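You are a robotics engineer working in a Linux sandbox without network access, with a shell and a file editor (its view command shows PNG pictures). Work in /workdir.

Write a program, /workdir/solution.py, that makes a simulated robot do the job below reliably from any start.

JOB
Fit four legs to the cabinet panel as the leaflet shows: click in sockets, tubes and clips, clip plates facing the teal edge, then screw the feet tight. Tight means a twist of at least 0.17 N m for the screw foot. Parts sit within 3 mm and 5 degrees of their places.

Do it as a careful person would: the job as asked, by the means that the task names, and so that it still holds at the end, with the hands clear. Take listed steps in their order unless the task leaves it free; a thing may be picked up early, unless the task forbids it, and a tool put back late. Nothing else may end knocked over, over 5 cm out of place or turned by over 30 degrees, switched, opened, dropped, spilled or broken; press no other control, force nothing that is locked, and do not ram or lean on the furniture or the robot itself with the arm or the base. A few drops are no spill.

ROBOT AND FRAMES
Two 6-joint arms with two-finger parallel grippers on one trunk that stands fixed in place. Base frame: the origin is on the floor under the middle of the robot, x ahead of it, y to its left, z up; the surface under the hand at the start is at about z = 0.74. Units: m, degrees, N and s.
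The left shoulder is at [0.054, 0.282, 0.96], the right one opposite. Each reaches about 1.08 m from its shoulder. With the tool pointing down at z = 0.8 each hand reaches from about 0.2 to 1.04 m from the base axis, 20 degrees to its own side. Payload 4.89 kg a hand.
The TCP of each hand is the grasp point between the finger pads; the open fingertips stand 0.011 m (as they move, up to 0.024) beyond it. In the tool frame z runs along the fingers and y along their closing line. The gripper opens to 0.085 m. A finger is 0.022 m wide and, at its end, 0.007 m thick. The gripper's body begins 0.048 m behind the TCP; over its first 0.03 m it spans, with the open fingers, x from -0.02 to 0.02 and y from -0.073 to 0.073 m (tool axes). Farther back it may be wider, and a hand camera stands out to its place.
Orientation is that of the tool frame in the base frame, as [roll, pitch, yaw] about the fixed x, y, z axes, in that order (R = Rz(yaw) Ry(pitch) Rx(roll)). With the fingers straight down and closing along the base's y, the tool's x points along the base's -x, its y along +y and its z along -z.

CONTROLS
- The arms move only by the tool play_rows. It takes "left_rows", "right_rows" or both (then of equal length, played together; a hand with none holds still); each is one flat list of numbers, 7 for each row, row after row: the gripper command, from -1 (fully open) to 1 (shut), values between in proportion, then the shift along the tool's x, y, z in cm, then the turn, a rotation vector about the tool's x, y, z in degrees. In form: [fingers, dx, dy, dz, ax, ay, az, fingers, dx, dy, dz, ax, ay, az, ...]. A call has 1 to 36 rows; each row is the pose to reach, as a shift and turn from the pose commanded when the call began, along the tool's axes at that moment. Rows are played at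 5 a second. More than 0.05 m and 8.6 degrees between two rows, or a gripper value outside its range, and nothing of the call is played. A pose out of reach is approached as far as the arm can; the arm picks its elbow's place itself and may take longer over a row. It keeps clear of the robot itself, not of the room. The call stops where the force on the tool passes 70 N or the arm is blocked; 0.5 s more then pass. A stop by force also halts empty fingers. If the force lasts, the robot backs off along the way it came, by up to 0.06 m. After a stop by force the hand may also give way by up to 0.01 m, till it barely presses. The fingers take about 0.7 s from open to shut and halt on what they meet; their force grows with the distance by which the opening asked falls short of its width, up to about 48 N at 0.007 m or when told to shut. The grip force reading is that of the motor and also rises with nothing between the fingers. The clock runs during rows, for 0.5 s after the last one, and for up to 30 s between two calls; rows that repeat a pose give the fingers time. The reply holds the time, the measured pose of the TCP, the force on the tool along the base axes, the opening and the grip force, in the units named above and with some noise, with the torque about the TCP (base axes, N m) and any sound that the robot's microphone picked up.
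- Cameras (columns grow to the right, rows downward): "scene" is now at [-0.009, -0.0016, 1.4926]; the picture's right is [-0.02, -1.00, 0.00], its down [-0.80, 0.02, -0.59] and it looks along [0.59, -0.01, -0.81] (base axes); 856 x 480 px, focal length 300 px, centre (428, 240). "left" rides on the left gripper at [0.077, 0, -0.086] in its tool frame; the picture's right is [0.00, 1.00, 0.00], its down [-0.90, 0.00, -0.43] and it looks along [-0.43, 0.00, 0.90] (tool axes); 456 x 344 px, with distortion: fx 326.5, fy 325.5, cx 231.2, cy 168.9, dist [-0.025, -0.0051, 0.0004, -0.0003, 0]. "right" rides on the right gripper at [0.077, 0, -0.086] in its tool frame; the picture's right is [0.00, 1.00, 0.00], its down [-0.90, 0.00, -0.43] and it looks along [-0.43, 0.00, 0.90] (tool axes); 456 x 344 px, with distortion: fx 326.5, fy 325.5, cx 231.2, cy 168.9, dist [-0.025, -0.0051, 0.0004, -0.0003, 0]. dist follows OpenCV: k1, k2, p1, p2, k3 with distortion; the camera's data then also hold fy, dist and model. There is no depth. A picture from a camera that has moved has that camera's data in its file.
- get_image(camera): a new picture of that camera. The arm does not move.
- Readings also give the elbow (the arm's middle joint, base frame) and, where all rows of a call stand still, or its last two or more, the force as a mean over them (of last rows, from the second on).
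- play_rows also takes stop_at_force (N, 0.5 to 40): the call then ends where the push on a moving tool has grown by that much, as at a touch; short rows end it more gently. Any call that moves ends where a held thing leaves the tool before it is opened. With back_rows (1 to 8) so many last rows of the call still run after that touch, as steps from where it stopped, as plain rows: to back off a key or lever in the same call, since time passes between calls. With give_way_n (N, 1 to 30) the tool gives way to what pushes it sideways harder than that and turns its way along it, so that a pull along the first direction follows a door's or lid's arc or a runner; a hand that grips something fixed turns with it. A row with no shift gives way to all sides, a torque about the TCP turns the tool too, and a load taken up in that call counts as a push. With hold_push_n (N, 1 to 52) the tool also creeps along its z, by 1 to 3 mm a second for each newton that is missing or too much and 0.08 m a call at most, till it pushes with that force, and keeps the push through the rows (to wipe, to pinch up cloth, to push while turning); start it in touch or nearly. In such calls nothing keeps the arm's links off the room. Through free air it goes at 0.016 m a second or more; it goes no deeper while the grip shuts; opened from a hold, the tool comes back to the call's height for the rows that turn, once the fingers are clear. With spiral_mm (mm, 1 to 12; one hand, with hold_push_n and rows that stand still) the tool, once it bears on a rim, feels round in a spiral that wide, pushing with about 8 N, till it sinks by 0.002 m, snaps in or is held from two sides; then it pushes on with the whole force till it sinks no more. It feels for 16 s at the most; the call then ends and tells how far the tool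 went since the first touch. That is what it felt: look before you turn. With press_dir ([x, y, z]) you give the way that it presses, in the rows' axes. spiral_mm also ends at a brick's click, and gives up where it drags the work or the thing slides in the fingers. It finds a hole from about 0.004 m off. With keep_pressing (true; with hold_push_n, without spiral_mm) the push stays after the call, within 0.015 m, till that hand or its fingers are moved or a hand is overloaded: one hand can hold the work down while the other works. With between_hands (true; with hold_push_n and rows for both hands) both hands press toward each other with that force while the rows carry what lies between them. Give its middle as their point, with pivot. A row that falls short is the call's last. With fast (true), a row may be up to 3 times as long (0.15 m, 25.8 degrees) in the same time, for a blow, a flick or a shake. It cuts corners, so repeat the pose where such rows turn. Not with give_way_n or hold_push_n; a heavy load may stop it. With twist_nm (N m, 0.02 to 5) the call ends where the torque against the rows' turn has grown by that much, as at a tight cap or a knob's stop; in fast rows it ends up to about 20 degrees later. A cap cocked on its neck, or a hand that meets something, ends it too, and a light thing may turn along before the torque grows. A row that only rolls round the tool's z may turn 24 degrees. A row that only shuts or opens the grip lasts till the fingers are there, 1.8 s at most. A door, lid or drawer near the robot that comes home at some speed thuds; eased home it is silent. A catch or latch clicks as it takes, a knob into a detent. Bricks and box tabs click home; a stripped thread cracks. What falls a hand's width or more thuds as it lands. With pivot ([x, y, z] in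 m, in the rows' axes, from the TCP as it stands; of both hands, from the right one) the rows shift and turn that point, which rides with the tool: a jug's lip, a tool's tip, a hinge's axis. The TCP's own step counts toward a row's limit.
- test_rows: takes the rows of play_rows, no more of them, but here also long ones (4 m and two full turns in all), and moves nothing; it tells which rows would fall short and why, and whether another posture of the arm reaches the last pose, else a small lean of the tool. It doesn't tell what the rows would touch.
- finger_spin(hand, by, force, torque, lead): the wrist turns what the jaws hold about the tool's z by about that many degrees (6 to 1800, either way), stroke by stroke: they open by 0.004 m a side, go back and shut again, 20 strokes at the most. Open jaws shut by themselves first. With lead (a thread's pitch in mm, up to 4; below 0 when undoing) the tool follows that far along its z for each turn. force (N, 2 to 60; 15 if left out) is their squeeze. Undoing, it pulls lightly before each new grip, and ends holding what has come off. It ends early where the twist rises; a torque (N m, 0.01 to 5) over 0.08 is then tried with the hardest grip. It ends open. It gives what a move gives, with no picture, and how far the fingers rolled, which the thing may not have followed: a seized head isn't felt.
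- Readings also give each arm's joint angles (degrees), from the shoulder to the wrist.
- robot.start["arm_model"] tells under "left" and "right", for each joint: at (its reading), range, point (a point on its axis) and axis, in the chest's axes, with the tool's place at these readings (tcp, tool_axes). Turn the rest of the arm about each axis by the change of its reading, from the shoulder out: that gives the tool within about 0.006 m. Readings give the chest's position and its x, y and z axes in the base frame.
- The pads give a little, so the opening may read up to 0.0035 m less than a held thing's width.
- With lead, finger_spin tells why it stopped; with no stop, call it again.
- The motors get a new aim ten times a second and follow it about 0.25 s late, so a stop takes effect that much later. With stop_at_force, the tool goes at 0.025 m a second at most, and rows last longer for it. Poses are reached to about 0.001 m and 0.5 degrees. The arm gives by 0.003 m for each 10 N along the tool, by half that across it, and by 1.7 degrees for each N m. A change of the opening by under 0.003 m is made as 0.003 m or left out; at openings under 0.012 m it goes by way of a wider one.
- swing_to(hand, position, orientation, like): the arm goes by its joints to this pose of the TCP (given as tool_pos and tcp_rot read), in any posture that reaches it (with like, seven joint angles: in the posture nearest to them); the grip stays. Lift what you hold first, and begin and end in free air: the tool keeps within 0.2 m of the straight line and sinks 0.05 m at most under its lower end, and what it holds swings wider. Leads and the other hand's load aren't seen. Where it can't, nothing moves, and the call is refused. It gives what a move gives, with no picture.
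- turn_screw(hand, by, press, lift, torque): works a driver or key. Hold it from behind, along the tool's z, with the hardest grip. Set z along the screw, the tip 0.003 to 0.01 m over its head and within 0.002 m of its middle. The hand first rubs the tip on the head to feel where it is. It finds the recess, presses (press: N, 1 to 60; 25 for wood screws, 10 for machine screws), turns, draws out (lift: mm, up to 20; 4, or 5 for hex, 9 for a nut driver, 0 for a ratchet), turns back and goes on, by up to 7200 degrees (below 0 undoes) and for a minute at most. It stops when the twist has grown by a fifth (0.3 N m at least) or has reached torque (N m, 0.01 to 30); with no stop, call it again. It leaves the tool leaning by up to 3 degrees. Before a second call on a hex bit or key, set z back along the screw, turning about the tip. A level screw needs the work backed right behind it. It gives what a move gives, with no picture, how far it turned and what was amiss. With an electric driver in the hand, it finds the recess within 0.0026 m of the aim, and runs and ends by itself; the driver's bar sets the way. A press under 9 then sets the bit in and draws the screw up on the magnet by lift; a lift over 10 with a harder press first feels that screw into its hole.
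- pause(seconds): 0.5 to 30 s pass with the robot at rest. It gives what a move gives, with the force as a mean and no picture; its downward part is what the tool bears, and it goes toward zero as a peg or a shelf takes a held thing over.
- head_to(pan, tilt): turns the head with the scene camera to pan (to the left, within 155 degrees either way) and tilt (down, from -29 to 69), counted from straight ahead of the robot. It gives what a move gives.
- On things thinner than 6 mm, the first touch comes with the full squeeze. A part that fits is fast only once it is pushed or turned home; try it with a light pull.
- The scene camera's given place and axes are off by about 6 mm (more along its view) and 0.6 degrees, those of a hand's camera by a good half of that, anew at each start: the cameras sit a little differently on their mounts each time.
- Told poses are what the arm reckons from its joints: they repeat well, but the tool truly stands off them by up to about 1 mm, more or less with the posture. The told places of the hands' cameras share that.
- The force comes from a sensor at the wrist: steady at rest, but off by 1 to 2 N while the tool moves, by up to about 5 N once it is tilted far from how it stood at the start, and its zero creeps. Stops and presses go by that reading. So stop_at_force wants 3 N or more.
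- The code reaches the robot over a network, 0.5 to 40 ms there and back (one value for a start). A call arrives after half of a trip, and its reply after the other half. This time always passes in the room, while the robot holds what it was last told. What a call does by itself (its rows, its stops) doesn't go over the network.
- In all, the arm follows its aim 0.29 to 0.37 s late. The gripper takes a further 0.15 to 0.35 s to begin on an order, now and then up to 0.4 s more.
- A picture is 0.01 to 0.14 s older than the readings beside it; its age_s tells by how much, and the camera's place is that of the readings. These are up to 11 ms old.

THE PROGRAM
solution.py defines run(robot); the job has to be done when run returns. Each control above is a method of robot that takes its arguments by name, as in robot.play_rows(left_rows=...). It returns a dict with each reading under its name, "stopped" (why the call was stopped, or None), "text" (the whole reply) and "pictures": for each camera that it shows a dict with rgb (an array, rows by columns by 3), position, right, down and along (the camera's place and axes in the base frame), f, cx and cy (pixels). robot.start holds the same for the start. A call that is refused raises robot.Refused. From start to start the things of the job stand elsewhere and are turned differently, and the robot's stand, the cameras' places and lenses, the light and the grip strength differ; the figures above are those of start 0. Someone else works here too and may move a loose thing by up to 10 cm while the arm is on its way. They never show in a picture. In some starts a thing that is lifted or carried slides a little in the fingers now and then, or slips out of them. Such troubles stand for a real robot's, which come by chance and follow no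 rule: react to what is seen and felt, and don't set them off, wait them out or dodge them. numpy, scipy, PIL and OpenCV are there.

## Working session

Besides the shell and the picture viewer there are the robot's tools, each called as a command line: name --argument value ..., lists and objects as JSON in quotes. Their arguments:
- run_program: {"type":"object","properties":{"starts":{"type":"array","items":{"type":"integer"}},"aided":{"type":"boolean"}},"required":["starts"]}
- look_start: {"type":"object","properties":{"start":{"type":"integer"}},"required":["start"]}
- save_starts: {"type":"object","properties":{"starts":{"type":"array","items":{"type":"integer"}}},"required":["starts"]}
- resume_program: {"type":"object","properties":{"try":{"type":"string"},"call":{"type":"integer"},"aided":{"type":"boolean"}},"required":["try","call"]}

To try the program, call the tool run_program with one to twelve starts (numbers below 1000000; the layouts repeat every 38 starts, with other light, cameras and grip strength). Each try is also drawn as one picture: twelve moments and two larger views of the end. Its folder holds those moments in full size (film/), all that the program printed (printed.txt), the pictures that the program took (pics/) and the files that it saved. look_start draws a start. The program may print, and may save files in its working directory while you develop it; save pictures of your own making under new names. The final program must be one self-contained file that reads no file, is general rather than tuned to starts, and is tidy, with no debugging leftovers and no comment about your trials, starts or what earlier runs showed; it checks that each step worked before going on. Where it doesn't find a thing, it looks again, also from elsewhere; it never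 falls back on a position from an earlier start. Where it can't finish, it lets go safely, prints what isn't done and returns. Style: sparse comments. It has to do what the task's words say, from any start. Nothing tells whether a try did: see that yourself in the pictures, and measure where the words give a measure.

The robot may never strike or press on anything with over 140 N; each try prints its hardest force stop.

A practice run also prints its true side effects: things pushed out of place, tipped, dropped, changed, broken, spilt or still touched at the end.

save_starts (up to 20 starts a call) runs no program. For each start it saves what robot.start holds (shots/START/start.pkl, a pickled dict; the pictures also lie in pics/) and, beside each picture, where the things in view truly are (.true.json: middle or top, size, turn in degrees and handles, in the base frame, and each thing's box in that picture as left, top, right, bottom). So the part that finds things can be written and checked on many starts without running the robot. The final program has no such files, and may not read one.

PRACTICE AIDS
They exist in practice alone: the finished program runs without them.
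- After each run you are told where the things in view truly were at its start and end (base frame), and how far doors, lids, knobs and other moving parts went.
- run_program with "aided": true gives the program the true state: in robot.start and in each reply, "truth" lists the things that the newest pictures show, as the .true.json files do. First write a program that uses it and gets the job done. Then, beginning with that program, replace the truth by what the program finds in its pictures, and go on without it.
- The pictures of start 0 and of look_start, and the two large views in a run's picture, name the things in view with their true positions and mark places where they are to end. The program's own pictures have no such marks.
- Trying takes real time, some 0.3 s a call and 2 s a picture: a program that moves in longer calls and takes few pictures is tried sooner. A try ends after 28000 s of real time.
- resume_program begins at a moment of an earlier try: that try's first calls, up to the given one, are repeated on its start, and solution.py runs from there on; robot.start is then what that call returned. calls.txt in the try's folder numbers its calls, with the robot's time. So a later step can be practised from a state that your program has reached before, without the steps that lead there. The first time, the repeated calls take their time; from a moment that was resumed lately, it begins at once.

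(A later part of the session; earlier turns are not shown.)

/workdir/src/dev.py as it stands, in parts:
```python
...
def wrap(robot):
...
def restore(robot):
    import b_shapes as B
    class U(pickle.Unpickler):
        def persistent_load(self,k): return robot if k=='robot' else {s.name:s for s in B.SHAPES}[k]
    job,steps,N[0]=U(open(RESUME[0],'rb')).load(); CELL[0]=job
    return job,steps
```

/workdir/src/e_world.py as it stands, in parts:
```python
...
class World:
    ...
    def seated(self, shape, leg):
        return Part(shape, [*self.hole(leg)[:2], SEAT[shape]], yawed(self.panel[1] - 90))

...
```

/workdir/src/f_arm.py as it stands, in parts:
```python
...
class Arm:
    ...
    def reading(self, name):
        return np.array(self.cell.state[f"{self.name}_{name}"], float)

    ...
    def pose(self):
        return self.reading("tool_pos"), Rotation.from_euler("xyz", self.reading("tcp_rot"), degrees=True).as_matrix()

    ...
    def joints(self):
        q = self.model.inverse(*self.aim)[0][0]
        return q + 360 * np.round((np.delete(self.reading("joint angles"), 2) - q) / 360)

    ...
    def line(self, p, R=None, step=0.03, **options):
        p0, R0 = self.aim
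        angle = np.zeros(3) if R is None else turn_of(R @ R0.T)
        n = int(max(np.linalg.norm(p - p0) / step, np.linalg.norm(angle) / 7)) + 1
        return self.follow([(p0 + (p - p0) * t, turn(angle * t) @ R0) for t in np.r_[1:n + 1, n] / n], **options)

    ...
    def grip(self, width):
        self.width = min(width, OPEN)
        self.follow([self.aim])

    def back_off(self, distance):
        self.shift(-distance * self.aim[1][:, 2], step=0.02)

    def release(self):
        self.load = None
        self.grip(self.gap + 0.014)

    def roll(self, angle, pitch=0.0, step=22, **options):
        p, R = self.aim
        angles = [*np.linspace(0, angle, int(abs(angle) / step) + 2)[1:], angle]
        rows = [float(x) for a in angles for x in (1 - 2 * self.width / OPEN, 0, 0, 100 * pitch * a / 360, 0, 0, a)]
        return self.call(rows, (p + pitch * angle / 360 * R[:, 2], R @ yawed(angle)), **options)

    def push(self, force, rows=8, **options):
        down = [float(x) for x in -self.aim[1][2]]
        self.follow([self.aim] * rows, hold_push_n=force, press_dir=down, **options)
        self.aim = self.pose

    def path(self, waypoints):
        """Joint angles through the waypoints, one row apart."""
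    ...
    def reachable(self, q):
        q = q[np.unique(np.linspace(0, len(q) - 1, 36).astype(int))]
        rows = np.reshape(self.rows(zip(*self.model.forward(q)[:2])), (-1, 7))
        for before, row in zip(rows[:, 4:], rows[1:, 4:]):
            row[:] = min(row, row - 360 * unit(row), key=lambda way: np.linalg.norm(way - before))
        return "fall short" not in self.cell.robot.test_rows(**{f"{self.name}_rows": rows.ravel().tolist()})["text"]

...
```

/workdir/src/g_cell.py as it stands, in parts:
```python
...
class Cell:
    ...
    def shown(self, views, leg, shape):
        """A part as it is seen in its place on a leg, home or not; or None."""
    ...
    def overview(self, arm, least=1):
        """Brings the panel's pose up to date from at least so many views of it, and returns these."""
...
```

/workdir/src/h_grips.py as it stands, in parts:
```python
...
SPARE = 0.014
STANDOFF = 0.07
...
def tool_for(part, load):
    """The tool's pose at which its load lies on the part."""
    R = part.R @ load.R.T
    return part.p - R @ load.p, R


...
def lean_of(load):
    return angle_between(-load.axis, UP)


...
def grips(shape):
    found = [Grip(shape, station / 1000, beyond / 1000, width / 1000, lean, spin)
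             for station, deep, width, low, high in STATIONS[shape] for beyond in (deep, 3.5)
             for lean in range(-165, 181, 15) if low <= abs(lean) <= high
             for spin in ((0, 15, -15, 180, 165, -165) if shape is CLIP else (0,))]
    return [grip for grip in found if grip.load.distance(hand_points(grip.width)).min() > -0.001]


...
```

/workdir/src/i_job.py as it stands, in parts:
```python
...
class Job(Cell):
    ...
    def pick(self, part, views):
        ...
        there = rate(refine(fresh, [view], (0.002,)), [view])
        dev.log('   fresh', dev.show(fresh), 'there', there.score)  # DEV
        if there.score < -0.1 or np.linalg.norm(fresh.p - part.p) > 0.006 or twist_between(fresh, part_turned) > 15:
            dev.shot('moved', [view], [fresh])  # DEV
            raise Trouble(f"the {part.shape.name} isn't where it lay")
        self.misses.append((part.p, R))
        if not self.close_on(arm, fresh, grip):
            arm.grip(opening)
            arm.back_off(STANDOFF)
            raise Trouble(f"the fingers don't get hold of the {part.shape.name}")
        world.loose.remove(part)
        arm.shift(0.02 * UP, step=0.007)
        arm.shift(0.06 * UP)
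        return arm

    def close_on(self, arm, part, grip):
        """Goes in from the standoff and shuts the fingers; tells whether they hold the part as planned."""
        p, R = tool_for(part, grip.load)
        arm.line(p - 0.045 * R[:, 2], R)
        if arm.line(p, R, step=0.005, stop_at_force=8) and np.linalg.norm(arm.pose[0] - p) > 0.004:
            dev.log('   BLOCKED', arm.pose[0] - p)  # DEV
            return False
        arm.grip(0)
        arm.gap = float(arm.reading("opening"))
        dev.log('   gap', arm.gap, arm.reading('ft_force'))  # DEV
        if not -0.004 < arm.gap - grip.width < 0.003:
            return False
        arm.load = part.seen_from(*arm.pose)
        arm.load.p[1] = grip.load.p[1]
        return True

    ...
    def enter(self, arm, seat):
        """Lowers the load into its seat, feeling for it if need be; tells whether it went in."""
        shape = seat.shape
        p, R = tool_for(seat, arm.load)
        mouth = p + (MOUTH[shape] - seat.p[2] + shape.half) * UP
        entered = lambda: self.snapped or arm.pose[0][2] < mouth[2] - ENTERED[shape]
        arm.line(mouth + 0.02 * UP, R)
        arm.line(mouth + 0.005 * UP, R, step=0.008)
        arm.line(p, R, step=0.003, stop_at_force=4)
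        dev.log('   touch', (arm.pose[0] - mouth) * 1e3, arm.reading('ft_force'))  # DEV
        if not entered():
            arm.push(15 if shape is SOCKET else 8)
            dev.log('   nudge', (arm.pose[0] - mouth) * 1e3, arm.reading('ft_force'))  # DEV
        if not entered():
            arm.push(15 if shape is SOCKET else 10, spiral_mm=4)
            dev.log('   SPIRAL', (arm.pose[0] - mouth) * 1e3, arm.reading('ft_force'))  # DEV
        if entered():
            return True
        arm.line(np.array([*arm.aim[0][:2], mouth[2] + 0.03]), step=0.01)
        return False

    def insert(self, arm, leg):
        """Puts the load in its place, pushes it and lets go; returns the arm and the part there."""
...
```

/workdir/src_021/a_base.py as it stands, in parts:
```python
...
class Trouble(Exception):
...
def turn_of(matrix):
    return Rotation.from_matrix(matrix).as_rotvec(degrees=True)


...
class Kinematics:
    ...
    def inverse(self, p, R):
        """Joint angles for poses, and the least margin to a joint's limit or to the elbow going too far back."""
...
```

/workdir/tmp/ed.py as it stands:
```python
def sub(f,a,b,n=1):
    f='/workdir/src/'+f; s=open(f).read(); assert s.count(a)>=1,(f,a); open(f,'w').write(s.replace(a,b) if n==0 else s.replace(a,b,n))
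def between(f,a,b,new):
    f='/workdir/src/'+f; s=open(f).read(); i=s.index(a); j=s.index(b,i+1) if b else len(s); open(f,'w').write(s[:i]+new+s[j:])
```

```bash
cd /workdir && cat src/g_cell.py
```

```text
from f_arm import *  # DEV
import dev  # DEV

LIKELY, SURE, ALIKE = -0.02, 0.06, 0.64
# The tone to look for, its heights over the table, and the part's tone; a standing tube shows by its dark mouth.
SIGNS = [("yellow", (0.012, 0.024), "yellow"), ("dark", (0.018, 0.033), "dark"), ("blue", (0.018, 0.033), "blue"),
         ("dark", (0.074, 0.086), "blue")]


class Missing(Trouble):
    pass


class Cell:
    """The robot and what it knows of the table."""

    def __init__(self, robot):
        self.robot, self.state, self.world = robot, robot.start, World()
        self.snapped, self.astray, self.last_seen = False, None, None
        self.arms = left, right = Arm(self, "left"), Arm(self, "right")
        left.other, right.other = right, left

    def call(self, name, **arguments):
        try:
            self.state = getattr(self.robot, name)(**arguments)
        except self.robot.Refused as refusal:
            raise Trouble(f"a move was refused ({refusal})") from None
        self.snapped |= any(line.startswith("heard") and "snap" in line for line in self.state["text"].splitlines())
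        dev.call(self, name, arguments)  # DEV
        return self.state

    def scene_views(self):
        yield View(self.robot.start["pictures"]["scene"])
        for arm in self.arms:
            arm.shift([0, 0, 0.12])
            arm.shift([-0.08, 0.22 * arm.side, 0])
        for pan, tilt in ((0, 55), (12, 48), (-12, 62)):
            self.call("head_to", pan=pan, tilt=tilt)
            yield View(self.robot.get_image(camera="scene")["pictures"]["scene"])

    def explore(self):
        world = self.world
        for scene in self.scene_views():
            world.panel = find_panel(scene)
            if world.panel:
                p = world.panel[0]
                scene.neutral = panel_tint(scene, *world.panel)
                boards = [find_board([scene], p[0] + np.arange(-0.18, 0.18, 0.015),
                                     p[1] + arm.side * np.arange(0.24, 0.45, 0.015), np.arange(-15, 16, 5)) for arm in self.arms]
                leaflet = find_leaflet([scene], p[0] + np.arange(0.2, 0.5, 0.015), p[1] + np.arange(-0.2, 0.2, 0.02))
                if min(boards[0][2], boards[1][2]) > 0.3 and leaflet[2] > 0.5:
                    break
        else:
            raise Trouble("the panel, the boards or the leaflet can't be found")
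        world.boards, world.leaflet = [board[:2] for board in boards], leaflet[:2]
        teal = 0.0
        for k, arm in enumerate(self.arms):
            arm.other.park()
            views = self.calibrate(arm)
            p, yaw = world.panel
            teal += tealness(views, p, yaw) - tealness(views, p, yaw + 180)
            self.survey(arm, k)
        if abs(teal) < 0.8:
            raise Trouble("the teal edge can't be told")
        world.panel = world.panel[0], world.panel[1] + (0 if teal > 0 else 180)

    def calibrate(self, arm):
        """Finds how the hand's camera really sits, from the panel's holes."""
        views, (p, yaw) = [], self.world.panel
        for count, (bearing, lean, distance) in enumerate([(0, 22, 0.3), (-80, 22, 0.3), (80, 22, 0.3), (0, -10, 0.34),
                                                           (-40, 10, 0.38), (40, 10, 0.38), (120, 20, 0.36)]):
            bearing *= arm.side
            ray = np.tan(np.radians(lean)) * heading(bearing) - UP
            view = arm.look_at(p + 0.01 * heading(bearing), distance, ray, [bearing])
            views += [view] if view else []
            found = calibrate(views, p, yaw) if count >= 3 and len(views) >= 3 else None
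            if found:
                arm.fix, self.world.panel = found[0], found[1:]
                arm.neutral = float(np.median([panel_tint(view, *found[1:]) for view in views]))
                dev.log('fix', arm.name, arm.fix * [1e3, 1e3, 1e3, 1, 1, 1], len(views), self.world.panel)  # DEV
                return views
        raise Trouble(f"the {arm.name} camera doesn't find the panel's holes")

    def survey(self, arm, k):
        p, yaw = self.world.boards[k]
        views = []
        for eye, target in (((0.05, -0.15), (0.04, -0.08)), ((0.17, 0), (0.11, 0)), ((0.05, 0.17), (0.04, 0.1)),
                            ((-0.15, 0), (-0.05, 0))):
            eye, target = (p + [x, y * arm.side, z] for (x, y), z in ((eye, 0.4), (target, 0.02)))
            view = arm.look_at(target, np.linalg.norm(target - eye), target - eye, [0])
            views += [view] if view else []
        if len(views) >= 2:
            near = np.arange(-0.03, 0.031, 0.01)
            self.world.boards[k] = find_board(views, p[0] + near, p[1] + near, [yaw])[:2]
            self.take_stock(views, self.world.boards[k][0] + [0.02, 0, 0], 0.3)

    def take_stock(self, views, middle, span):
        """Brings the list of loose parts near middle up to date."""
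        world = self.world
        dev.stock(self, views, middle, span)  # DEV
        in_view = lambda p, margin: sum(view.shows(view.project(p), margin) for view in views) >= 2
        for old in [part for part in world.loose if np.abs(part.p - middle)[:2].max() < span and in_view(part.p, 25)]:
            world.loose.remove(old)
            part = settle(old, views, world.ground)
            if part.score < SURE or np.linalg.norm((old.p - middle)[:2]) < 0.02:
                part = max([part] + identify(old.shape.tone, views, old.p, world), key=lambda rival: rival.score)
            self.admit(part)
        for view in views:
            view.cover([world.leaflet_points()])
        xs, ys = middle[:2, None] + np.arange(-span, span, 0.004)
        for sign, levels, tone in SIGNS:
            for spot in spots_of(sign, levels, views, xs, ys, world.loose + world.fitted):
                column = spot + np.outer([-0.01, 0.005, 0.03, 0.06], UP)
                taken = any(part.distance(column).min() < 0.008 for part in world.loose + world.fitted)
                taken |= any(np.linalg.norm((world.hole(leg) - spot)[:2]) < 0.015 for leg in range(4))
                if in_view(spot, 15) and not taken:
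                    for part in identify(tone, views, spot, world)[:1]:
                        dev.tried.append((sign, tone, spot, part))  # DEV
                        self.admit(part)
        dev.stocked(self, views, middle, span)  # DEV

    def admit(self, part):
        """Lists a part that is borne out, unless a better one takes up its room."""
        world = self.world
        core = part.placed(0.6 * part.shape.hull)
        clash = [other for other in world.loose + world.fitted
                 if np.linalg.norm(other.p - part.p) < 0.025 or other.distance(core).min() < -0.001]
        if part.score > LIKELY and all(other in world.loose and other.score < part.score for other in clash):
            world.loose = [other for other in world.loose if other not in clash] + [part]

    def arms_for(self, spot):
        return sorted(self.arms, key=lambda arm: arm.side * (self.world.panel[0][1] - spot[1]))

    def inspect(self, spot, distance=0.235, span=0.12):
        """Views of a spot, with the list of parts brought up to date there; more than two if a part there is in doubt."""
        views = []
        for arm in self.arms_for(spot):
            arm.other.park()
            while len(views) < 4:
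                view = arm.look_at(spot, distance, apart=views) or arm.look_at(spot, distance + 0.09, apart=views)
                if not view:
                    break
                views.append(view)
                if len(views) > 1:
                    self.take_stock(views, spot, span)
                    scores = [part.score for part in self.world.loose if np.linalg.norm(part.p - spot) < 0.03]
                    if min(scores, default=SURE if len(views) > 2 or span > 0.12 else 0) >= SURE:
                        return views
            if len(views) > 1:
                return views
        return []

    def search(self, shape):
        """Looks over the table, first where a part went missing, till parts of that shape turn up."""
        world = self.world
        x, y, _ = world.panel[0]
        for shift, distance in ((0, 0.36), (0.11, 0.3)):
            spots = list(grid([max(x - 0.19, 0.29), x + 0.02, x + 0.22], y + np.arange(shift - 0.66, 0.67, 0.22), [TABLE + 0.02]))
            spots.sort(key=lambda spot: abs(abs(spot[1] - y) - 0.33) + (spot[0] - x) * 0.5)
            if self.last_seen is not None:
                spots.insert(0, np.array([*self.last_seen[:2], TABLE + 0.02]))
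                spots.sort(key=lambda spot: np.linalg.norm((spot - self.last_seen)[:2]))
            for spot in spots:
                if world.leaflet_distance(spot) > 0:
                    dev.log('search', shape.name, spot)  # DEV
                    self.inspect(spot, distance, 0.22)
                    found = [part for part in world.loose if part.shape is shape]
                    if found:
                        self.last_seen = None
                        return found
        raise Missing(f"no {shape.name} is to be found")

    def sight(self, views, leg):
        """Where a leg or its bare hole is seen, or None."""
        world = self.world
        if not world.legs[leg]:
            found = [at for view in views for at in find_holes(view) if np.linalg.norm(at - world.hole(leg)) < 0.02]
            return np.mean(found, 0) if found else None
        seen = track(world.stack(leg, world.legs[leg]), views)
        dev.sighted(self, views, leg, seen)  # DEV
        return np.array([*seen.p[:2], PANEL_TOP]) if seen.score > ALIKE else None

    def shown(self, views, leg, shape):
        """A part as it is seen in its place on a leg, home or not; or None."""
        world = self.world
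        seat, below = world.seated(shape, leg), [other for other in world.legs[leg] if other is not shape]
        if shape is CLIP:
            bare = float(mean_tone(views, "yellow", seat.placed(circle(0.0176, CLIP.half, 24)))[0].mean() < -0.6)
            guesses = [world.stack(leg, below + [shape], yaw=yaw) for yaw in range(-180, 180, 12)]
        else:
            bare = track(world.stack(leg, below), views).score if below else 0
            guesses = [world.stack(leg, below + [shape], rise) for rise in (0, 0.0045, 0.009)]
        best = max((track(guess, views, 0.005) for guess in guesses), key=lambda guess: guess.score)
        dev.log('   shown', shape.name, leg, best.score, 'bare', bare, (best.p - seat.p)[:2] * 1e3, 'yaw', turn_of(best.R @ seat.R.T)[2])  # DEV
        return Part(shape, [*best.p[:2], seat.p[2]], best.R) if best.score > max(ALIKE, bare) else None

    def overview(self, arm, least=1):
        """Brings the panel's pose up to date from at least so many views of it, and returns these."""
        world, views = self.world, []
        arm.other.park()
        near = 0.39 if any(TUBE in shapes for shapes in world.legs) else 0.33
        for distance in near + np.array([0, 0.03, 0.07, 0]):
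            p, yaw = world.panel
            view = arm.look_at(p + 0.03 * UP, distance, yaws=[yaw + 90, yaw - 90], apart=views[-1:], high=0.15)
            if not view:
                continue
            views.append(view)
            dev.save('over', self, views)  # DEV
            legs = self.locate_panel(views)
            if not legs and len(views) > 1:
                p, yaw, score = match_panel(views, *world.panel)
                world.panel = (p, yaw) if score > 0.5 else world.panel
                legs = self.locate_panel(views)
            if legs and len(views) >= (least if len(legs) == 4 else 2):
                return views
        raise Trouble("the panel's legs aren't seen")

    def locate_panel(self, views):
        """Sets the panel's pose by the legs that are seen, if three or more agree, and returns these."""
        world = self.world
        seen = {leg: self.sight(views, leg) for leg in range(4)}
        legs = [leg for leg in seen if seen[leg] is not None]
        for some in [legs, *itertools.combinations(legs, 3)] if len(legs) >= 3 else ():
            places = np.array([seen[leg] for leg in some])
            p, yaw = fit_flat(HOLES[list(some)], places)
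            misses = np.linalg.norm(p + HOLES[list(some)] @ yawed(yaw).T - places, axis=1)
            dev.log('legs', some, misses * 1e3, (p - world.panel[0]) * 1e3, wrap(yaw - world.panel[1]))  # DEV
            if misses.max() < 0.0025:
                world.panel = p, world.panel[1] + wrap(yaw - world.panel[1])
                return list(some)
        return []
```

```bash
cd /workdir && cat src/h_grips.py; cat tmp/t15.py tmp/t14.py tmp/stub.sh tmp/lg.sh tmp/ed.py
```

```text
from g_cell import *  # DEV

SPARE = 0.014
STANDOFF = 0.07
# Where on its axis a part is gripped, how far the fingertips go past that and the width there (mm),
# and the range of angles between the fingers and the way the part goes in.
STATIONS = {SOCKET: [(30, 10, 40, 0, 15), (31, 7.5, 40, 30, 90), (13.7, 8, 56, 60, 180)],
            TUBE: [(60, 16, 30, 0, 30), (62, 8, 30, 45, 135), (47, 8, 30, 75, 105), (14, 8, 30, 45, 180)],
            CLIP: [(9, 6.5, 39, 0, 90)],
            FOOT: [(35, 8, 51, 0, 135), (9, 7, 18.6, 75, 180)]}


def tool_for(part, load):
    """The tool's pose at which its load lies on the part."""
    R = part.R @ load.R.T
    return part.p - R @ load.p, R


def variants(part, step=15):
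    """The part in all the attitudes that look the same."""
    if part.shape is CLIP:
        frames = [part.R, part.R @ turn([180, 0, 0])]
    else:
        frames = [frame_of(part.axis) @ yawed(a) for a in range(0, 360, step)]
    return [Part(part.shape, part.p, R, part.score) for R in frames]


def lean_of(load):
    return angle_between(-load.axis, UP)


class Grip:
    """A way to hold a shape; it is final if the part can be fitted in it."""

    def __init__(self, shape, station, beyond, width, lean, spin):
        R = turn([0, 180 - lean, 0]) @ yawed(spin)
        self.load = Part(shape, (tip_reach(width) - beyond) * UP - R[:, 2] * (station - shape.half), R)
        self.width, self.final, self.shallow = width, abs(lean) <= 30, 3 * (beyond < 0.005)
        self.cost = self.shallow + (lean / 30) ** 2 + abs(np.sin(np.radians(spin))) if self.final else None

    def price(self):
        if self.cost is None:
            room = max((gap for gap, _, _ in meetings(self.load, self.width, 30)), default=0)
            self.cost = 2.5 + self.shallow + max(0, 0.012 - room) / 0.003 + max(0, lean_of(self.load) - 120) / 20
            self.cost += 0 if room > 0.002 else np.inf
        return self.cost


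@functools.cache
def grips(shape):
    found = [Grip(shape, station / 1000, beyond / 1000, width / 1000, lean, spin)
             for station, deep, width, low, high in STATIONS[shape] for beyond in (deep, 3.5)
             for lean in range(-165, 181, 15) if low <= abs(lean) <= high
             for spin in ((0, 15, -15, 180, 165, -165) if shape is CLIP else (0,))]
    return [grip for grip in found if grip.load.distance(hand_points(grip.width)).min() > -0.001]


def gauge(load, gap, pose, views):
    """How a load sits between the fingers by the views; it may have slid or turned there."""
    (p, R), pivot = pose, 0.013 * UP
    pad, y, slack = p + R @ pivot, R[:, 1], 0.06 if gap > 0.046 else 0.02

    def fit(guess, sure):
        expected = guess.carried(p, R)

        def hold(part):
            centre = part.p + part.axis * ((pad - part.p) @ part.axis)
            rows = np.vstack([np.r_[y, np.cross(centre - part.p, y)] / 0.0003, np.r_[0, 0, 0, np.cross(part.axis, y)] / slack,
                              np.eye(6) / np.repeat([0.002, 0.03], 3) * sure])
            return rows, np.r_[(pad - centre) @ y / 0.0003, -part.axis @ y / slack, (expected.p - part.p) / 0.002 * sure,
                               np.radians(turn_of(expected.R @ part.R.T)) / 0.03 * sure]

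        return likeness(refine(expected, views, (0.003, 0.002, 0.001, 0.0007), hold), views).seen_from(p, R)

    def merit(part):
        moved = np.linalg.norm((pivot - part.p) @ part.R - (pivot - tied.p) @ tied.R)
        return part.score - 3 * moved - 0.001 * twist_between(part, tied) - 0.05 * (part is not tied)

    tied = fit(load, 1)
    guesses = [load.carried(pivot + [x, 0, z] - turn([0, a, 0]) @ pivot, turn([0, a, 0]))
               for a in (0, 7, -7, 15, -15, 26, -26, 40, -40)
               for x, z in ((0, 0), (0, -0.004), (0, 0.006), (0, 0.012), (0.006, 0), (-0.006, 0), (0.012, 0), (-0.012, 0))]
    best = max([tied] + [fit(guess, 0.2) for guess in guesses], key=merit)
    if load.shape is CLIP:
        spun = [fit(Part(CLIP, best.p, best.R @ yawed(a)), 1) for a in np.arange(-14, 15, 2)]
        best = max(spun, key=lambda part: part.score - 0.002 * twist_between(part, best))
    return best


def hands_gap(p, R, width, other_width):
    """The least gap between a hand that comes in to this pose of the other's frame, and the other as it leaves."""
    points = p + hand_points(width + SPARE) @ R.T
    coming = np.vstack([points - back * R[:, 2] for back in (0, 0.025)])
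    going = np.vstack([points + back * UP for back in (0, 0.025)])
    return min(hand_distance(coming, other_width).min(), hand_distance(going, other_width + SPARE).min())


def meetings(load, width, step=15, leans=1):
    """How the other hand can take a load over: the gap between the hands, its grip, and the load turned to suit."""
    return [(hands_gap(*tool_for(variant, grip.load), grip.width, width), grip, variant)
            for grip in grips(load.shape) if grip.final and lean_of(grip.load) < leans and grip.cost < 1.01
            for variant in variants(load, step)]


def reach(arm, poses):
    """Joint angles at the first of several arrays of poses, and a cost for how awkward all of them are."""
    q, margins = zip(*(arm.model.inverse(p, R) for p, R in poses))
    margin = np.min(margins, 0)
    margin[np.ptp([angles[:, 5] for angles in q], axis=0) > 90] = 0
    return q[0], np.where(margin > 2, np.maximum(12 - margin, 0) / 8 + np.abs(q[0] - arm.joints).max(1) / 250, np.inf)


def hand_room(world, p, R, width, skip=()):
    return world.distance(p[:, None] + hand_points(width) @ R.transpose(0, 2, 1), skip).min(1)


def pick_options(world, arms, part):
    """Ways to pick a part up, the best first: cost, arm, grip, opening, and the part turned to suit."""
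    options = []
    for grip in grips(part.shape):
        ways = [(variant, *tool_for(variant, grip.load)) for variant in variants(part)]
        ways = [way for way in ways if way[2][2, 2] < -0.62]
        if not ways or grip.price() == np.inf:
            continue
        turned, p, R = zip(*ways)
        p, R = np.array(p), np.array(R)
        z = R[:, :, 2]
        cost = grip.price() + (np.degrees(np.arccos(np.minimum(-z[:, 2], 1))) / 28) ** 2
        shut = hand_room(world, p, R, grip.width, (part,))
        awkward = [reach(arm, [(p - STANDOFF * z, R), (p, R), (p + 0.06 * UP, R)])[1] for arm in arms]
        for spare, extra in ((SPARE, 0), (0.008, 0.5)):
            room = np.min([shut] + [hand_room(world, p - back * z, R, grip.width + spare, (part,)) for back in (0, 0.015, 0.035)], 0)
            tight = np.maximum(0.007 - room, 0) / 0.003 + np.maximum(0.0015 - room, 0) / 0.0005
            for arm, more in zip(arms, awkward):
                abroad = 0.5 * (arm.side * (part.p[1] - world.panel[0][1]) < 0)
                options += [(total, arm, grip, grip.width + spare, variant) for total, variant, gap
                            in zip(cost + tight + more + extra + abroad, turned, room) if total < np.inf and gap > -0.004]
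    return sorted(options, key=lambda option: option[0])


def handover_options(world, giver):
    """Ways to hand the giver's load over, the best first: the giver's pose, the taker's grip, and the turned load."""
    taker, options = giver.other, []
    found = meetings(giver.load, giver.gap)
    if max(gap for gap, _, _ in found) < 0.006 or lean_of(giver.load) > 115:
        found = meetings(giver.load, giver.gap, leans=31)
    opposed = lambda grip, variant: max(0, angle_between(tool_for(variant, grip.load)[1][:, 2], UP) - 120) / 10
    found.sort(key=lambda way: way[1].cost + opposed(*way[1:]) - min(way[0], 0.015) / 0.003)
    stances = np.array([yawed(a) @ turn([b, 0, 0]) @ turn([0, c, 0])
                        for a in (0, 25, -25, 50, -50) for b in (0, 22, -22) for c in range(0, 360, 30)])
    level = max([TABLE + 0.13] + [part.p[2] + 0.12 for part in world.fitted])
    places = grid([0.38, 0.46, 0.54], [0], [level, level + 0.06, level + 0.14])
    for gap, grip, variant in [way for way in found if way[0] > 0.002][:16]:
        p, R = tool_for(variant, grip.load)
        y = -giver.side * unit(UP - R[:, 2] + 1e-3 * across(UP)[0])
        z = unit(np.cross(y, np.cross(-UP - R[:, 2] + 1e-3, y)))
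        Rg = np.tile(stances @ np.stack([np.cross(y, z), y, z]), (len(places), 1, 1))
        at = np.repeat(places, len(stances), 0)
        pg = at - Rg @ variant.p
        pt, Rt = pg + Rg @ p, Rg @ R
        qg, cost = reach(giver, [(pg, Rg), (pg - 0.06 * Rg[:, :, 2], Rg)])
        qt, more = reach(taker, [(pt, Rt), (pt - STANDOFF * Rt[:, :, 2], Rt)])
        cost += more + grip.cost + max(0, 0.015 - gap) / 0.003 + 6 * (at[:, 2] - level)
        cost += np.maximum(Rg[:, 2, 2] + 0.7, 0) + np.maximum(Rt[:, 2, 2] + 0.7, 0)
        options += [(cost[k], qg[k], qt[k], (pg[k], Rg[k]), grip, variant) for k in np.argsort(cost)[:60] if cost[k] < np.inf]
    for _, qg, qt, pose, grip, variant in sorted(options, key=lambda option: option[0]):
        if giver.clearance(qg, giver.gap + SPARE, giver.load)[0] > 0.025 and taker.clearance(qt, grip.width + SPARE)[0] > 0.025:
            links = taker.body(qt, grip.width)[0][0, -len(GIRTH):]
            if (giver.distance(links, qg, giver.gap) - GIRTH).min() > 0.03:
                yield pose, grip, variant


def hover_pose(seat, load):
    """Over the seat and back a little, so that the hand's camera sees both the load and the seat."""
    p, R = tool_for(seat, load)
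    over = MOUTH[seat.shape] + 0.03 - (seat.p[2] - seat.shape.half)
    return p + over * UP - 0.04 * unit(R[:, 0] * [1, 1, 0]), R


def fit_options(world, arm, leg):
    """Attitudes in which the arm's load can be fitted, the best first, each as the part in its seat."""
    load = arm.load
    seats = [seat for seat in variants(world.seated(load.shape, leg)) if tool_for(seat, load)[1][2, 2] < -0.77]
    if not seats:
        return []
    (p, R), hover = ([np.array(x) for x in zip(*(pose(seat, load) for seat in seats))] for pose in (tool_for, hover_pose))
    _, cost = reach(arm, [hover, (p, R), (p - 0.05 * R[:, :, 2], R)])
    room = np.minimum(hand_room(world, p, R, arm.gap + SPARE), hand_room(world, p, R, arm.gap))
    cost += 20 * np.maximum(0.04 - hand_room(world, *hover, arm.gap), 0) + R[:, 2, 0]
    return [seats[k] for k in np.argsort(cost) if cost[k] < np.inf and room[k] > 0]
from t14 import *
rng=np.random.default_rng(0)
for f in sorted(glob.glob(sys.argv[1])):
    D,w,V=load(f)
    n,p,R,_=D['old'][0]
    if n!=sys.argv[2]: continue
    old=Part(SH[n],p,R); V=[V[0].halved()]+V[1:]; P=D['pose']
    t=min(D['truth'],key=lambda t:np.linalg.norm(t['centre']-D['best'][0][1]))
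    hd=lambda R:wrap(np.degrees(np.arctan2(R[1,0],R[0,0]))+90)
    t0=time.time(); b=gauge(old,D['gap'],P,V).carried(*P); dt=time.time()-t0
    if n=='clip':
        print(f[5:],'true',t['yaw'],t['tilt'],'new %.1f tilt %.1f sc %.2f'%(hd(b.R),angle_between(b.axis,UP),b.score),[round(hd(gauge(Part(CLIP,p,R@yawed(a)),D['gap'],P,V).carried(*P).R),1) for a in (-7,-3,5)],'%.1fs'%dt)
    else: print(f[5:],len(V),'tilt true',t['tilt'],'old %.0f new %.1f'%(angle_between(D['best'][0][2][:,2],UP),angle_between(b.axis,UP)),'sc %.2f/%.2f'%(D['best'][0][3],b.score),'err',((b.p-t['centre'])*1e3).round(1),'%.1fs'%dt)
import sys,glob,pickle,time; sys.path.insert(0,'/workdir/src')
from i_job import *
SH={s.name:s for s in SHAPES}
def load(f):
    D=pickle.load(open(f,'rb')); w=World(); w.panel,w.boards,w.leaflet=D['panel'],D['boards'],D['leaflet']
    w.loose=[Part(SH[n],p,R,s) for n,p,R,s in D['loose']]; w.legs=[[SH[n] for n in l] for l in D['legs']]
    return D,w,[dev.unpack(v,View) for v in D['views']]
def spun(part,views):
    turns=np.arange(-14,14.1,0.5); fill=[]
    for a in turns:
        hull=part.p+CLIP.hull@(part.R@yawed(a)).T
        fill.append(sum((v.tone('yellow')*v.clear)[silhouette(CLIP,v.project(hull),v.size)>0].sum() for v in views))
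    fill=ndimage.gaussian_filter1d(np.array(fill),2,mode='nearest')
    return turns[fill.argmax()],fill
if __name__=='__main__':
  ims=[]
  for f in sorted(glob.glob(sys.argv[1])):
    D,w,V=load(f)
    n,p,R,_=D['best'][0]
    if n!='clip': continue
    part=Part(CLIP,p,R); t=min(D['truth'],key=lambda t:np.linalg.norm(t['centre']-p))
    t0=time.time(); a,fill=spun(part,V); R2=R@yawed(a)
    hd=lambda R:wrap(np.degrees(np.arctan2(R[1,0],R[0,0]))+90)
    print(f[5:],'true',t['yaw'],t['tilt'],'old %.1f new %.1f'%(hd(R),hd(R2)),'plate x',(D['pose'][1].T@R[:,0]).round(1),(fill[::8]-fill.max()).round(),'%.1fs'%(time.time()-t0))
    ims.append(np.vstack([V[0].picture['rgb'][150:,120:340,::-1],np.repeat(((V[0].tone('yellow')*V[0].clear+1)*127).astype(np.uint8)[150:,120:340,None],3,2)]))
  cv2.imwrite('tmp/m.png',np.hstack(ims[:8]))
#!/bin/bash
cp /workdir/tmp/stub.py /workdir/solution.py
[ -n "$1" ] && echo "import dev; dev.RESUME[0]='/workdir/$1'" >> /workdir/solution.py; true
#!/bin/bash
grep -v "^\[[0-9 ]*\]      \(socket\|tube\|foot\|clip\)" $1/log.txt | grep -v "stock\|the force on the tool changed" | cut -c1-${2:-190}
def sub(f,a,b,n=1):
    f='/workdir/src/'+f; s=open(f).read(); assert s.count(a)>=1,(f,a); open(f,'w').write(s.replace(a,b) if n==0 else s.replace(a,b,n))
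def between(f,a,b,new):
    f='/workdir/src/'+f; s=open(f).read(); i=s.index(a); j=s.index(b,i+1) if b else len(s); open(f,'w').write(s[:i]+new+s[j:])
```

```bash
cd /workdir && (timeout 550 python tmp/t15.py 'runs/02[12]*/held_*.pkl' clip > tmp/o1.txt 2>&1 &  timeout 550 python tmp/t15.py 'runs/022_start[01]*/held_*.pkl' tube > tmp/o2.txt 2>&1; wait); cat tmp/o1.txt tmp/o2.txt
```

```text
021_start0/held_0403.pkl true -90.0 1 new -89.8 tilt 0.1 sc 0.73 [np.float64(-88.9), np.float64(-88.9), np.float64(-89.7)] 1.5s
021_start0/held_0442.pkl true -90.0 0 new -91.6 tilt 0.3 sc 0.68 [np.float64(-92.4), np.float64(-92.7), np.float64(-89.5)] 1.5s
021_start6/held_0344.pkl true -90.0 0 new -89.7 tilt 0.9 sc 0.79 [np.float64(-89.9), np.float64(-89.8), np.float64(-89.7)] 1.5s
021_start6/held_0384.pkl true -89.0 0 new -88.9 tilt 0.2 sc 0.67 [np.float64(-89.0), np.float64(-89.0), np.float64(-88.8)] 1.5s
022_start0/held_0371.pkl true -90.0 0 new -89.3 tilt 0.3 sc 0.70 [np.float64(-88.8), np.float64(-89.8), np.float64(-88.7)] 1.5s
022_start0/held_0409.pkl true -93.0 2 new -93.1 tilt 0.3 sc 0.74 [np.float64(-94.0), np.float64(-92.7), np.float64(-92.5)] 1.5s
022_start13/held_0349.pkl true -88.0 1 new -87.9 tilt 0.3 sc 0.70 [np.float64(-87.3), np.float64(-87.6), np.float64(-87.3)] 1.5s
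022_start13/held_0386.pkl true -89.0 0 new -87.5 tilt 0.4 sc 0.77 [np.float64(-87.8), np.float64(-87.5), np.float64(-87.2)] 1.6s
022_start20/held_0355.pkl true -77.0 1 new -75.0 tilt 0.3 sc 0.68 [np.float64(-75.8), np.float64(-75.6), np.float64(-75.8)] 1.5s
022_start20/held_0386.pkl true -77.0 1 new -77.4 tilt 0.3 sc 0.81 [np.float64(-77.9), np.float64(-77.5), np.float64(-76.8)] 1.5s
022_start6/held_0382.pkl true -90.0 0 new -89.5 tilt 1.1 sc 0.80 [np.float64(-89.9), np.float64(-89.6), np.float64(-89.5)] 1.5s
022_start6/held_0447.pkl true -90.0 0 new -89.3 tilt 0.4 sc 0.70 [np.float64(-90.0), np.float64(-89.3), np.float64(-89.5)] 1.4s
022_start0/held_0182.pkl 1 tilt true 0 old 0 new 0.4 sc 0.76/0.76 err [ 0.9  1.  -0.6] 0.5s
022_start0/held_0211.pkl 1 tilt true 45 old 45 new 45.2 sc 0.70/0.70 err [-0.  -0.1 -0.4] 0.5s
022_start0/held_0215.pkl 2 tilt true 45 old 45 new 45.2 sc 0.77/0.77 err [-0.1  0.1 -0.4] 1.0s
022_start0/held_0225.pkl 1 tilt true 1 old 0 new 0.2 sc 0.71/0.71 err [ 0.8 -0.4  0. ] 0.5s
022_start0/held_0271.pkl 1 tilt true 53 old 55 new 57.7 sc 0.73/0.74 err [ 0.5  1.  -0.8] 0.5s
022_start0/held_0275.pkl 2 tilt true 53 old 55 new 54.1 sc 0.81/0.81 err [-0.2 -0.   0.7] 1.0s
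022_start0/held_0285.pkl 1 tilt true 1 old 0 new 0.5 sc 0.79/0.79 err [-0.4 -0.7  0.7] 0.5s
022_start0/held_0329.pkl 1 tilt true 45 old 45 new 45.1 sc 0.76/0.76 err [ 0.  -0.3  0. ] 0.5s
022_start0/held_0333.pkl 2 tilt true 45 old 45 new 44.6 sc 0.83/0.83 err [ 0.1 -0.1  0.4] 1.0s
022_start0/held_0343.pkl 1 tilt true 1 old 0 new 0.3 sc 0.76/0.76 err [-0.  -0.6  0.3] 0.5s
022_start13/held_0182.pkl 1 tilt true 44 old 36 new 45.3 sc 0.70/0.67 err [-0.8  1.2  0.8] 0.5s
022_start13/held_0186.pkl 2 tilt true 44 old 36 new 44.2 sc 0.58/0.72 err [-1.3  0.7  1.3] 1.1s
022_start13/held_0196.pkl 1 tilt true 2 old 2 new 2.0 sc 0.74/0.74 err [-1.5  0.3  1.5] 0.5s
022_start13/held_0225.pkl 1 tilt true 45 old 45 new 45.0 sc 0.74/0.74 err [0.6 0.6 0.3] 0.6s
022_start13/held_0229.pkl 2 tilt true 45 old 45 new 45.2 sc 0.83/0.83 err [ 0.5  0.7 -0.5] 1.0s
022_start13/held_0239.pkl 1 tilt true 1 old 0 new 0.3 sc 0.74/0.74 err [-0.5  0.2  0. ] 0.5s
022_start13/held_0265.pkl 1 tilt true 45 old 45 new 45.0 sc 0.71/0.71 err [-2.   0.1  1.3] 0.6s
022_start13/held_0269.pkl 2 tilt true 45 old 45 new 44.8 sc 0.78/0.78 err [-2.   0.2  1.4] 1.1s
022_start13/held_0279.pkl 1 tilt true 0 old 0 new 0.2 sc 0.76/0.76 err [0.4 0.1 2.1] 0.5s
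022_start13/held_0308.pkl 1 tilt true 45 old 45 new 45.3 sc 0.72/0.72 err [-1.6  0.6  1.1] 0.5s
022_start13/held_0312.pkl 2 tilt true 45 old 45 new 45.2 sc 0.74/0.74 err [-1.8  1.3  0.8] 1.0s
022_start13/held_0322.pkl 1 tilt true 1 old 0 new 0.1 sc 0.76/0.76 err [-0.2 -0.3  1.5] 0.5s
```

```bash
cd /workdir && for d in runs/022_start*; do echo $d; grep -h "STEP\|touch \|nudge\|SPIRAL\| push \| rim \| press \|TROUBLE" $d/log.txt | sed 's/^\[[0-9 ]*\] *//' | awk '/STEP/{printf "\n%s%s:",$2,$3;next} /touch/{gsub(/[\[\]]/," ");printf " t%.1f",$4;next} /push/{gsub(/[\[\]]/," ");printf " p%s@%.1f%s",$2,$5,($NF=="True"?"*":"");next} /press/{gsub(/[\[\]]/," ");printf " P%s@%.1f%s",$2,$5,($NF=="True"?"*":"");next} /rim/{gsub(/[\[\]]/," ");printf " r%.1f",$4;next} {printf " %s",substr($0,1,30)}' | tr '\n' '|'; echo; done
```

```text
runs/022_start0
|socket0: t-3.9 p24@3.3 p38@-3.8*|socket1: t-3.4 nudge [ 0.626  0.618 -6.962] [ p24@3.9 p38@-0.9*|socket2: t-3.7 p24@4.0 p38@-3.3*|socket3: t-3.7 p24@3.4 p38@-4.2*|tube0: t-19.8 p24@0.8 p38@-0.2*|tube1: t-19.9 p24@-0.2*|tube2: TROUBLE the fingers don't get  t-3.9 nudge [  0.104  -0.645 -18.794 p24@1.0*|tube3: TROUBLE the tube isn't seen wh t-19.7 p24@0.9 p38@-0.1*|clip0: t-40.4 p20@1.2 r0.4 P30@-0.9*|clip1: t-6.6 nudge [ -0.338  -0.728 -18.112 p20@-0.7*|foot0: t-12.2 p6@9.8|foot1: t-5.7 nudge [ -0.2    -0.667 -12.569 p6@9.4|foot2: t-12.6 p6@9.4|foot3: t-12.1 p6@9.9
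runs/022_start13
|socket0: t-4.0 p24@3.6 p38@-3.8*|socket1: t-6.3 p24@-0.8*|socket2: t-2.5 nudge [ 0.362  1.187 -6.698] [ p24@4.2 p38@-3.1*|socket3: t-4.7 p24@-0.8*|tube0: t-8.0 nudge [  0.335   0.616 -18.511 p24@1.4*|tube1: t-19.6 p24@0.1*|tube2: t-17.3 p24@3.4 p38@1.8*|tube3: t-17.7 p24@1.9*|clip0: t-40.0 p20@1.6 r0.8 P30@-1.0*|clip1: t-9.2 nudge [ -0.076  -0.139 -29.67  p20@0.6 r1.1 P30@-0.8*|foot0: t-12.6 p6@9.4|foot1: t-12.8 p6@9.2|foot2: t-13.0 p6@9.1|foot3: t-12.0 p6@10.0
runs/022_start20
|socket0: t-3.0 nudge [ 0.257 -0.186 -6.964] [ p24@3.2 p38@-4.2*|socket1: t-5.1 p24@-0.3*|socket2: t-4.9 p24@-0.3*|socket3: t-5.4 p20@-0.3*|tube0: t-20.0 p24@-0.3*|tube1: t-19.6 p24@-0.0*|tube2: t-19.9 p24@0.8 p38@-0.3*|tube3: t-18.6 p24@0.7*|clip0: t-40.9 p20@-0.6*|clip1: t-41.4 p20@0.4 r0.6 P30@-0.6*|foot0: t-12.5 p6@9.5|foot1: t-12.8 p6@9.2|foot2: t-12.6 p6@9.4|foot3: t-13.3 p6@8.7
runs/022_start6
|socket0: t-4.5 p24@-0.3*|socket1: t-4.2 p24@3.5 p38@-4.1*|socket2: t-5.2 p24@-1.0*|socket3: t-2.9 nudge [-0.463  0.502 -6.13 ] [ p24@3.8 p38@-1.1*|tube0: t-20.1 p24@0.8 p38@-0.3*|tube1: t-20.4 p24@-0.7*|tube2: t-18.9 p24@1.4 p38@0.5*|tube3: TROUBLE the fingers don't get  TROUBLE the tube isn't seen wh t-20.2 p24@-0.6*|clip0: t-40.4 p20@1.2 r0.6 P30@-0.8*|clip1: TROUBLE the clip can't be brou t-40.1 p20@1.6 r0.7 P30@-1.1*|foot0: t-12.3 p6@9.6|foot1: t-12.7 p6@9.3|foot2: t-12.6 p6@9.3|foot3: t-12.1 p6@9.8
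```

```bash
cd /workdir && tmp/lg.sh runs/022_start6 170 | grep -v test_rows | awk '/STEP clip 1/,/STEP foot 0/' | head -50; tail -3 runs/022_start6/calls.txt | cut -c1-150; grep -c . runs/022_start6/calls.txt
```

```text
[400 606] STEP clip 1
[410 624] pick left clip [495. 446. 760.] tilt 0 score 0.15 | clip err [ 0.1  0.6 -0.8] tilt 0 cost 2.039 lean 0.0 w 0.053 tilt 0.001
[411 624]    fresh clip [495. 445. 761.] tilt 0 score 0.15 | clip err [0.1 0.  0.2] tilt 0 there 0.11
[414 630]    gap 0.039 [0.7 1.3 0.6]
[422 633] TROUBLE the clip can't be brought to its place
[437 656] pick left clip [659. 530. 749.] tilt 0 score 0.17 | clip err [ 0.2 -0.4 -0.2] tilt 0 cost 1.784 lean 0.0 w 0.053 tilt 0.002
[438 656]    fresh clip [659. 530. 749.] tilt 0 score 0.19 | clip err [ 0.2 -0.2 -0.1] tilt 0 there 0.153
[441 662]    gap 0.039 [-0.1  0.5  0.5]
[447 671]    held left 1 clip [366. -56. 878.] tilt 0 score 0.72 | clip err [-1.2  0.1  0.8] tilt 0  shift [-0.9  0.  -0.5] turn [ 0.1  0.1 -0.1] true shift [0.3 0.2 0.3]
[447 671] aim left 1 [-0.215  0.528]
[450 678]    touch [ -0.045   0.087 -40.079] [0.8 1.1 0.3]
[451 681]    push 20 [ 0.176 -0.374  1.62 ] [-2.3  2.3 18.8] False
[455 688]    rim [ 0.198 -0.031  0.719] [0.4 1.1 0.1] 0.0328
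[456 691]    call  ['heard: snap']
[456 691]    press 30 [-0.102 -0.331 -1.081] [-4.7  3.2 29.1] True
[462 697] legs [0, 1, 2, 3] [0.121 0.076 0.072 0.117] [1.491 0.177 0.   ] 0.331
[465 699] legs [0, 1, 2, 3] [0.28  0.082 0.139 0.257] [ 0.086 -0.074  0.   ] -0.059
[465 699]    shown clip 1 0.813 bare 0.0 [-0.059 -0.057] yaw -0.68
[465 699] STEP foot 0
670 1149.5 s get_image
671 1150.0 s test_rows
672 1154.8 s play_rows
672
```

```bash
cd /workdir && awk '/^\[414 /,/^\[437 /' runs/022_start6/log.txt | grep -v "^\[[0-9 ]*\]      " | cut -c1-230 | head -20; grep -m1 "fix right" runs/022_start6/log.txt | cut -c1-200
```

```text
[414 630]    gap 0.039 [0.7 1.3 0.6]
[417 633]    test_rows: left hand would fall short: row 36 (row 36: joint 6 at its end (1 is at the shoulder); short by 0.014 m and 46.0 degrees; another posture of the arm r
[418 633]    test_rows: left hand would fall short: row 36 (row 36: joint 6 at its end (1 is at the shoulder); short by 0.014 m and 46.0 degrees; another posture of the arm r
[419 633]    test_rows: left hand would fall short: row 35, 36 (row 35: joint 6 at its end (1 is at the shoulder); short by 0.01 m and 49.0 degrees; another posture of the ar
[420 633]    test_rows: left hand would fall short: row 35, 36 (row 35: joint 6 at its end (1 is at the shoulder); short by 0.01 m and 49.0 degrees; another posture of the ar
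[421 633]    test_rows: left hand would fall short: row 32, 33, 34, 35, 36 (row 32: joint 6 at its end (1 is at the shoulder); short by 0.005 m and 48.0 degrees; another post
[422 633]    test_rows: left hand would fall short: row 32, 33, 34, 35, 36 (row 32: joint 6 at its end (1 is at the shoulder); short by 0.003 m and 48.0 degrees; another post
[422 633] TROUBLE the clip can't be brought to its place
[427 646]    call stopped in row 17 (left hand): the force on the tool changed by as much as was asked; the commanded pose now l []
[435 652] stock [0.659 0.53  0.749] 0.7s
[437 656] pick left clip [659. 530. 749.] tilt 0 score 0.17 | clip err [ 0.2 -0.4 -0.2] tilt 0 cost 1.784 lean 0.0 w 0.053 tilt 0.002
[40 60] fix right [ 3.804  2.19   2.487  0.214  0.037 -0.233] 4 (array([0.478, 0.05 , 0.758]), np.float64(90.27015567582762))
```

```bash
cd /workdir && python - <<'E'
import sys; sys.path.insert(0,'tmp')
from ed import *
sub('f_arm.py','''        q = q[np.unique(np.linspace(0, len(q) - 1, 36).astype(int))]
''','''        q = q[np.unique(np.linspace(0, len(q) - 1, 36).astype(int))]
        q[:, 5] = q[:, 5].clip(self.joints[5] - 140, self.joints[5] + 140)
''')
sub('i_job.py','''            arm.back_off(STANDOFF)
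            raise Trouble(f"the fingers don't get hold''','''            arm.back_off(STANDOFF)
            self.astray = part.p if arm.gap < 0.01 else None
            raise Trouble(f"the fingers don't get hold''')
sub('i_job.py','''        arm.line(p - 0.045 * R[:, 2], R)
''','''        arm.gap = grip.width
        arm.line(p - 0.045 * R[:, 2], R)
''')
between('i_job.py','''        arm.line(p, R, step=0.003, stop_at_force=4)
        dev.log('   touch''','''        arm.line(np.array([*arm.aim[0][:2]''','''        met = arm.line(p - 0.0045 * UP, R, step=0.003, stop_at_force=4) or self.snapped
        dev.log('   touch', (arm.pose[0] - mouth) * 1e3, arm.reading('ft_force'), met)  # DEV
        if not entered():
            arm.push(15 if shape is SOCKET else 8)
            dev.log('   nudge', (arm.pose[0] - mouth) * 1e3, arm.reading('ft_force'))  # DEV
        if not entered():
            arm.push(15 if shape is SOCKET else 10, spiral_mm=4)
            dev.log('   SPIRAL', (arm.pose[0] - mouth) * 1e3, arm.reading('ft_force'))  # DEV
        if met and entered():
            return True
''')
E
ls runs/022_start0/step_*; grep -n "STEP foot 0\|shown clip" runs/022_start0/log.txt; cat tmp/stub.py; sed -n '425,432p' runs/022_start0/calls.txt | cut -c1-100
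```

```text
runs/022_start0/step_0052.pkl
runs/022_start0/step_0081.pkl
runs/022_start0/step_0109.pkl
runs/022_start0/step_0138.pkl
runs/022_start0/step_0165.pkl
runs/022_start0/step_0192.pkl
runs/022_start0/step_0234.pkl
runs/022_start0/step_0295.pkl
runs/022_start0/step_0353.pkl
runs/022_start0/step_0389.pkl
runs/022_start0/step_0422.pkl
runs/022_start0/step_0471.pkl
runs/022_start0/step_0523.pkl
runs/022_start0/step_0591.pkl
204:[389 609]    shown clip 0 0.829 bare 0.0 [-0.025  0.101] yaw -0.403
222:[422 662]    shown clip 1 0.831 bare 0.0 [-0.027 -0.021] yaw -3.466
223:[422 662] STEP foot 0
import sys
sys.path.insert(0,'/workdir/src')
from i_job import *
425 667.3 s get_image
426 667.4 s test_rows
427 669.8 s play_rows
428 669.9 s get_image
429 671.9 s test_rows
430 673.3 s play_rows
431 673.3 s get_image
432 674.5 s play_rows
```

```bash
cd /workdir && cat > solution.py <<'E'
import sys
sys.path.insert(0,'/workdir/src')
from i_job import *
dev.RESUME[0]='/workdir/runs/022_start0/step_0422.pkl'
def run(robot):
    dev.wrap(robot)
    job,steps=dev.restore(robot)
    world=job.world
    arm=min(job.arms,key=lambda a:abs(a.pose[0][1]))
    leg=1
    for lim in (0.1,0.25):
        clip=job.shown(job.overview(arm,2),leg,CLIP)
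        err=turn_of(world.seated(CLIP,leg).R@clip.R.T)[2]
        print('err',err,'panel',world.panel)
        g=[g for g in grips(CLIP) if lean_of(g.load)<1 and g.cost<0.01]
        ok=False
        for grip in g:
            p,R=tool_for(clip,grip.load)
            arm.width=grip.width+SPARE
            if arm.go(p+0.07*UP,R,arm.model.inverse(p,R)[0]): ok=True; break
        print(ok,len(g))
        print(job.close_on(arm,clip,grip),arm.gap)
        arm.load=None
        idle=arm.reading('wrist_torque')[2]
        for k in range(6):
            arm.roll(-np.sign(err)*1.5)
            t=arm.reading('wrist_torque')[2]-idle
            print(k,round(t,3),arm.reading('tcp_rot'),arm.reading('ft_force'))
            if abs(t)>lim: break
        arm.release(); arm.back_off(0.07)
    clip=job.shown(job.overview(arm,2),leg,CLIP)
    print('err',turn_of(world.seated(CLIP,leg).R@clip.R.T)[2],'panel',world.panel)
E
grep -n "^42[0-3] " runs/022_start0/calls.txt | cut -c1-80
```

```text
420:420 659.8 s test_rows
421:421 661.8 s play_rows
422:422 661.9 s get_image
423:423 665.2 s test_rows
```

resume_program --try "022_start0" --call 422 --aided true

```text
start 0: the program ran to its end; ended at 706 s after 34 calls; force stops 0; side effects: none; picture: runs/023_start0/film.png
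truly, at the start (base frame, m): cabinet bottom panel middle [0.549, -0.005, 0.749], turned -89.0 degrees; leg socket middle [0.391, 0.206, 0.771], turned -111.0 degrees; leg tube middle [0.58, 0.2, 0.77], turned 38.0 degrees; screw foot middle [0.625, 0.287, 0.775], turned -81.0 degrees; plinth clip middle [0.512, 0.399, 0.761], turned 99.0 degrees; leg socket middle [0.36, -0.361, 0.759], turned -160.0 degrees; leg tube middle [0.493, -0.235, 0.77], turned 38.0 degrees; screw foot middle [0.538, -0.46, 0.758], turned 93.0 degrees; plinth clip middle [0.53, -0.357, 0.761], turned 54.0 degrees; leg socket middle [0.441, 0.359, 0.773], turned -81.0 degrees; leg tube middle [0.513, 0.323, 0.77], turned 92.0 degrees; screw foot middle [0.609, 0.386, 0.775], turned -81.0 degrees; leg socket middle [0.446, -0.36, 0.773], turned -88.0 degrees; leg tube middle [0.528, -0.292, 0.79], turned -88.0 degrees; screw foot middle [0.739, -0.36, 0.761], turned 10.0 degrees; parts board middle [0.518, 0.321, 0.758], turned -81.0 degrees
truly, at the end (base frame, m): cabinet bottom panel middle [0.551, -0.005, 0.749], turned -89.0 degrees; leg socket middle [0.484, -0.11, 0.765], turned -91.0 degrees; leg tube middle [0.484, -0.11, 0.801], turned 21.0 degrees; screw foot middle [0.625, 0.287, 0.775], turned -81.0 degrees; plinth clip middle [0.478, -0.11, 0.806], turned -93.0 degrees; leg socket middle [0.629, -0.109, 0.765], turned -169.0 degrees; leg tube middle [0.629, -0.109, 0.801], turned 137.0 degrees; screw foot middle [0.538, -0.46, 0.758], turned 93.0 degrees; plinth clip middle [0.475, 0.099, 0.806], turned -89.0 degrees; leg socket middle [0.481, 0.1, 0.765], turned -95.0 degrees; leg tube middle [0.626, 0.101, 0.801], turned -30.0 degrees; screw foot middle [0.609, 0.386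, 0.775], turned -81.0 degrees; leg socket middle [0.626, 0.101, 0.765], turned -111.0 degrees; leg tube middle [0.481, 0.1, 0.801], turned -78.0 degrees; screw foot middle [0.739, -0.36, 0.761], turned 10.0 degrees; parts board middle [0.518, 0.321, 0.758], turned -81.0 degrees
err 3.495433342057151 panel (array([ 0.555, -0.004,  0.758]), np.float64(271.1497714262443))
True 2
True 0.0388
0 -0.53 [-179.7   -0.1   -1.8] [-0.1 -0.2  0.8]
err 3.5575209407334105 panel (array([ 0.555, -0.004,  0.758]), np.float64(271.13583326106914))
True 2
True 0.0388
0 -0.54 [179.9   0.   -1.7] [-0.2  1.   0.7]
err 3.072673623572254 panel (array([ 0.555, -0.004,  0.758]), np.float64(271.19697792342095))
```

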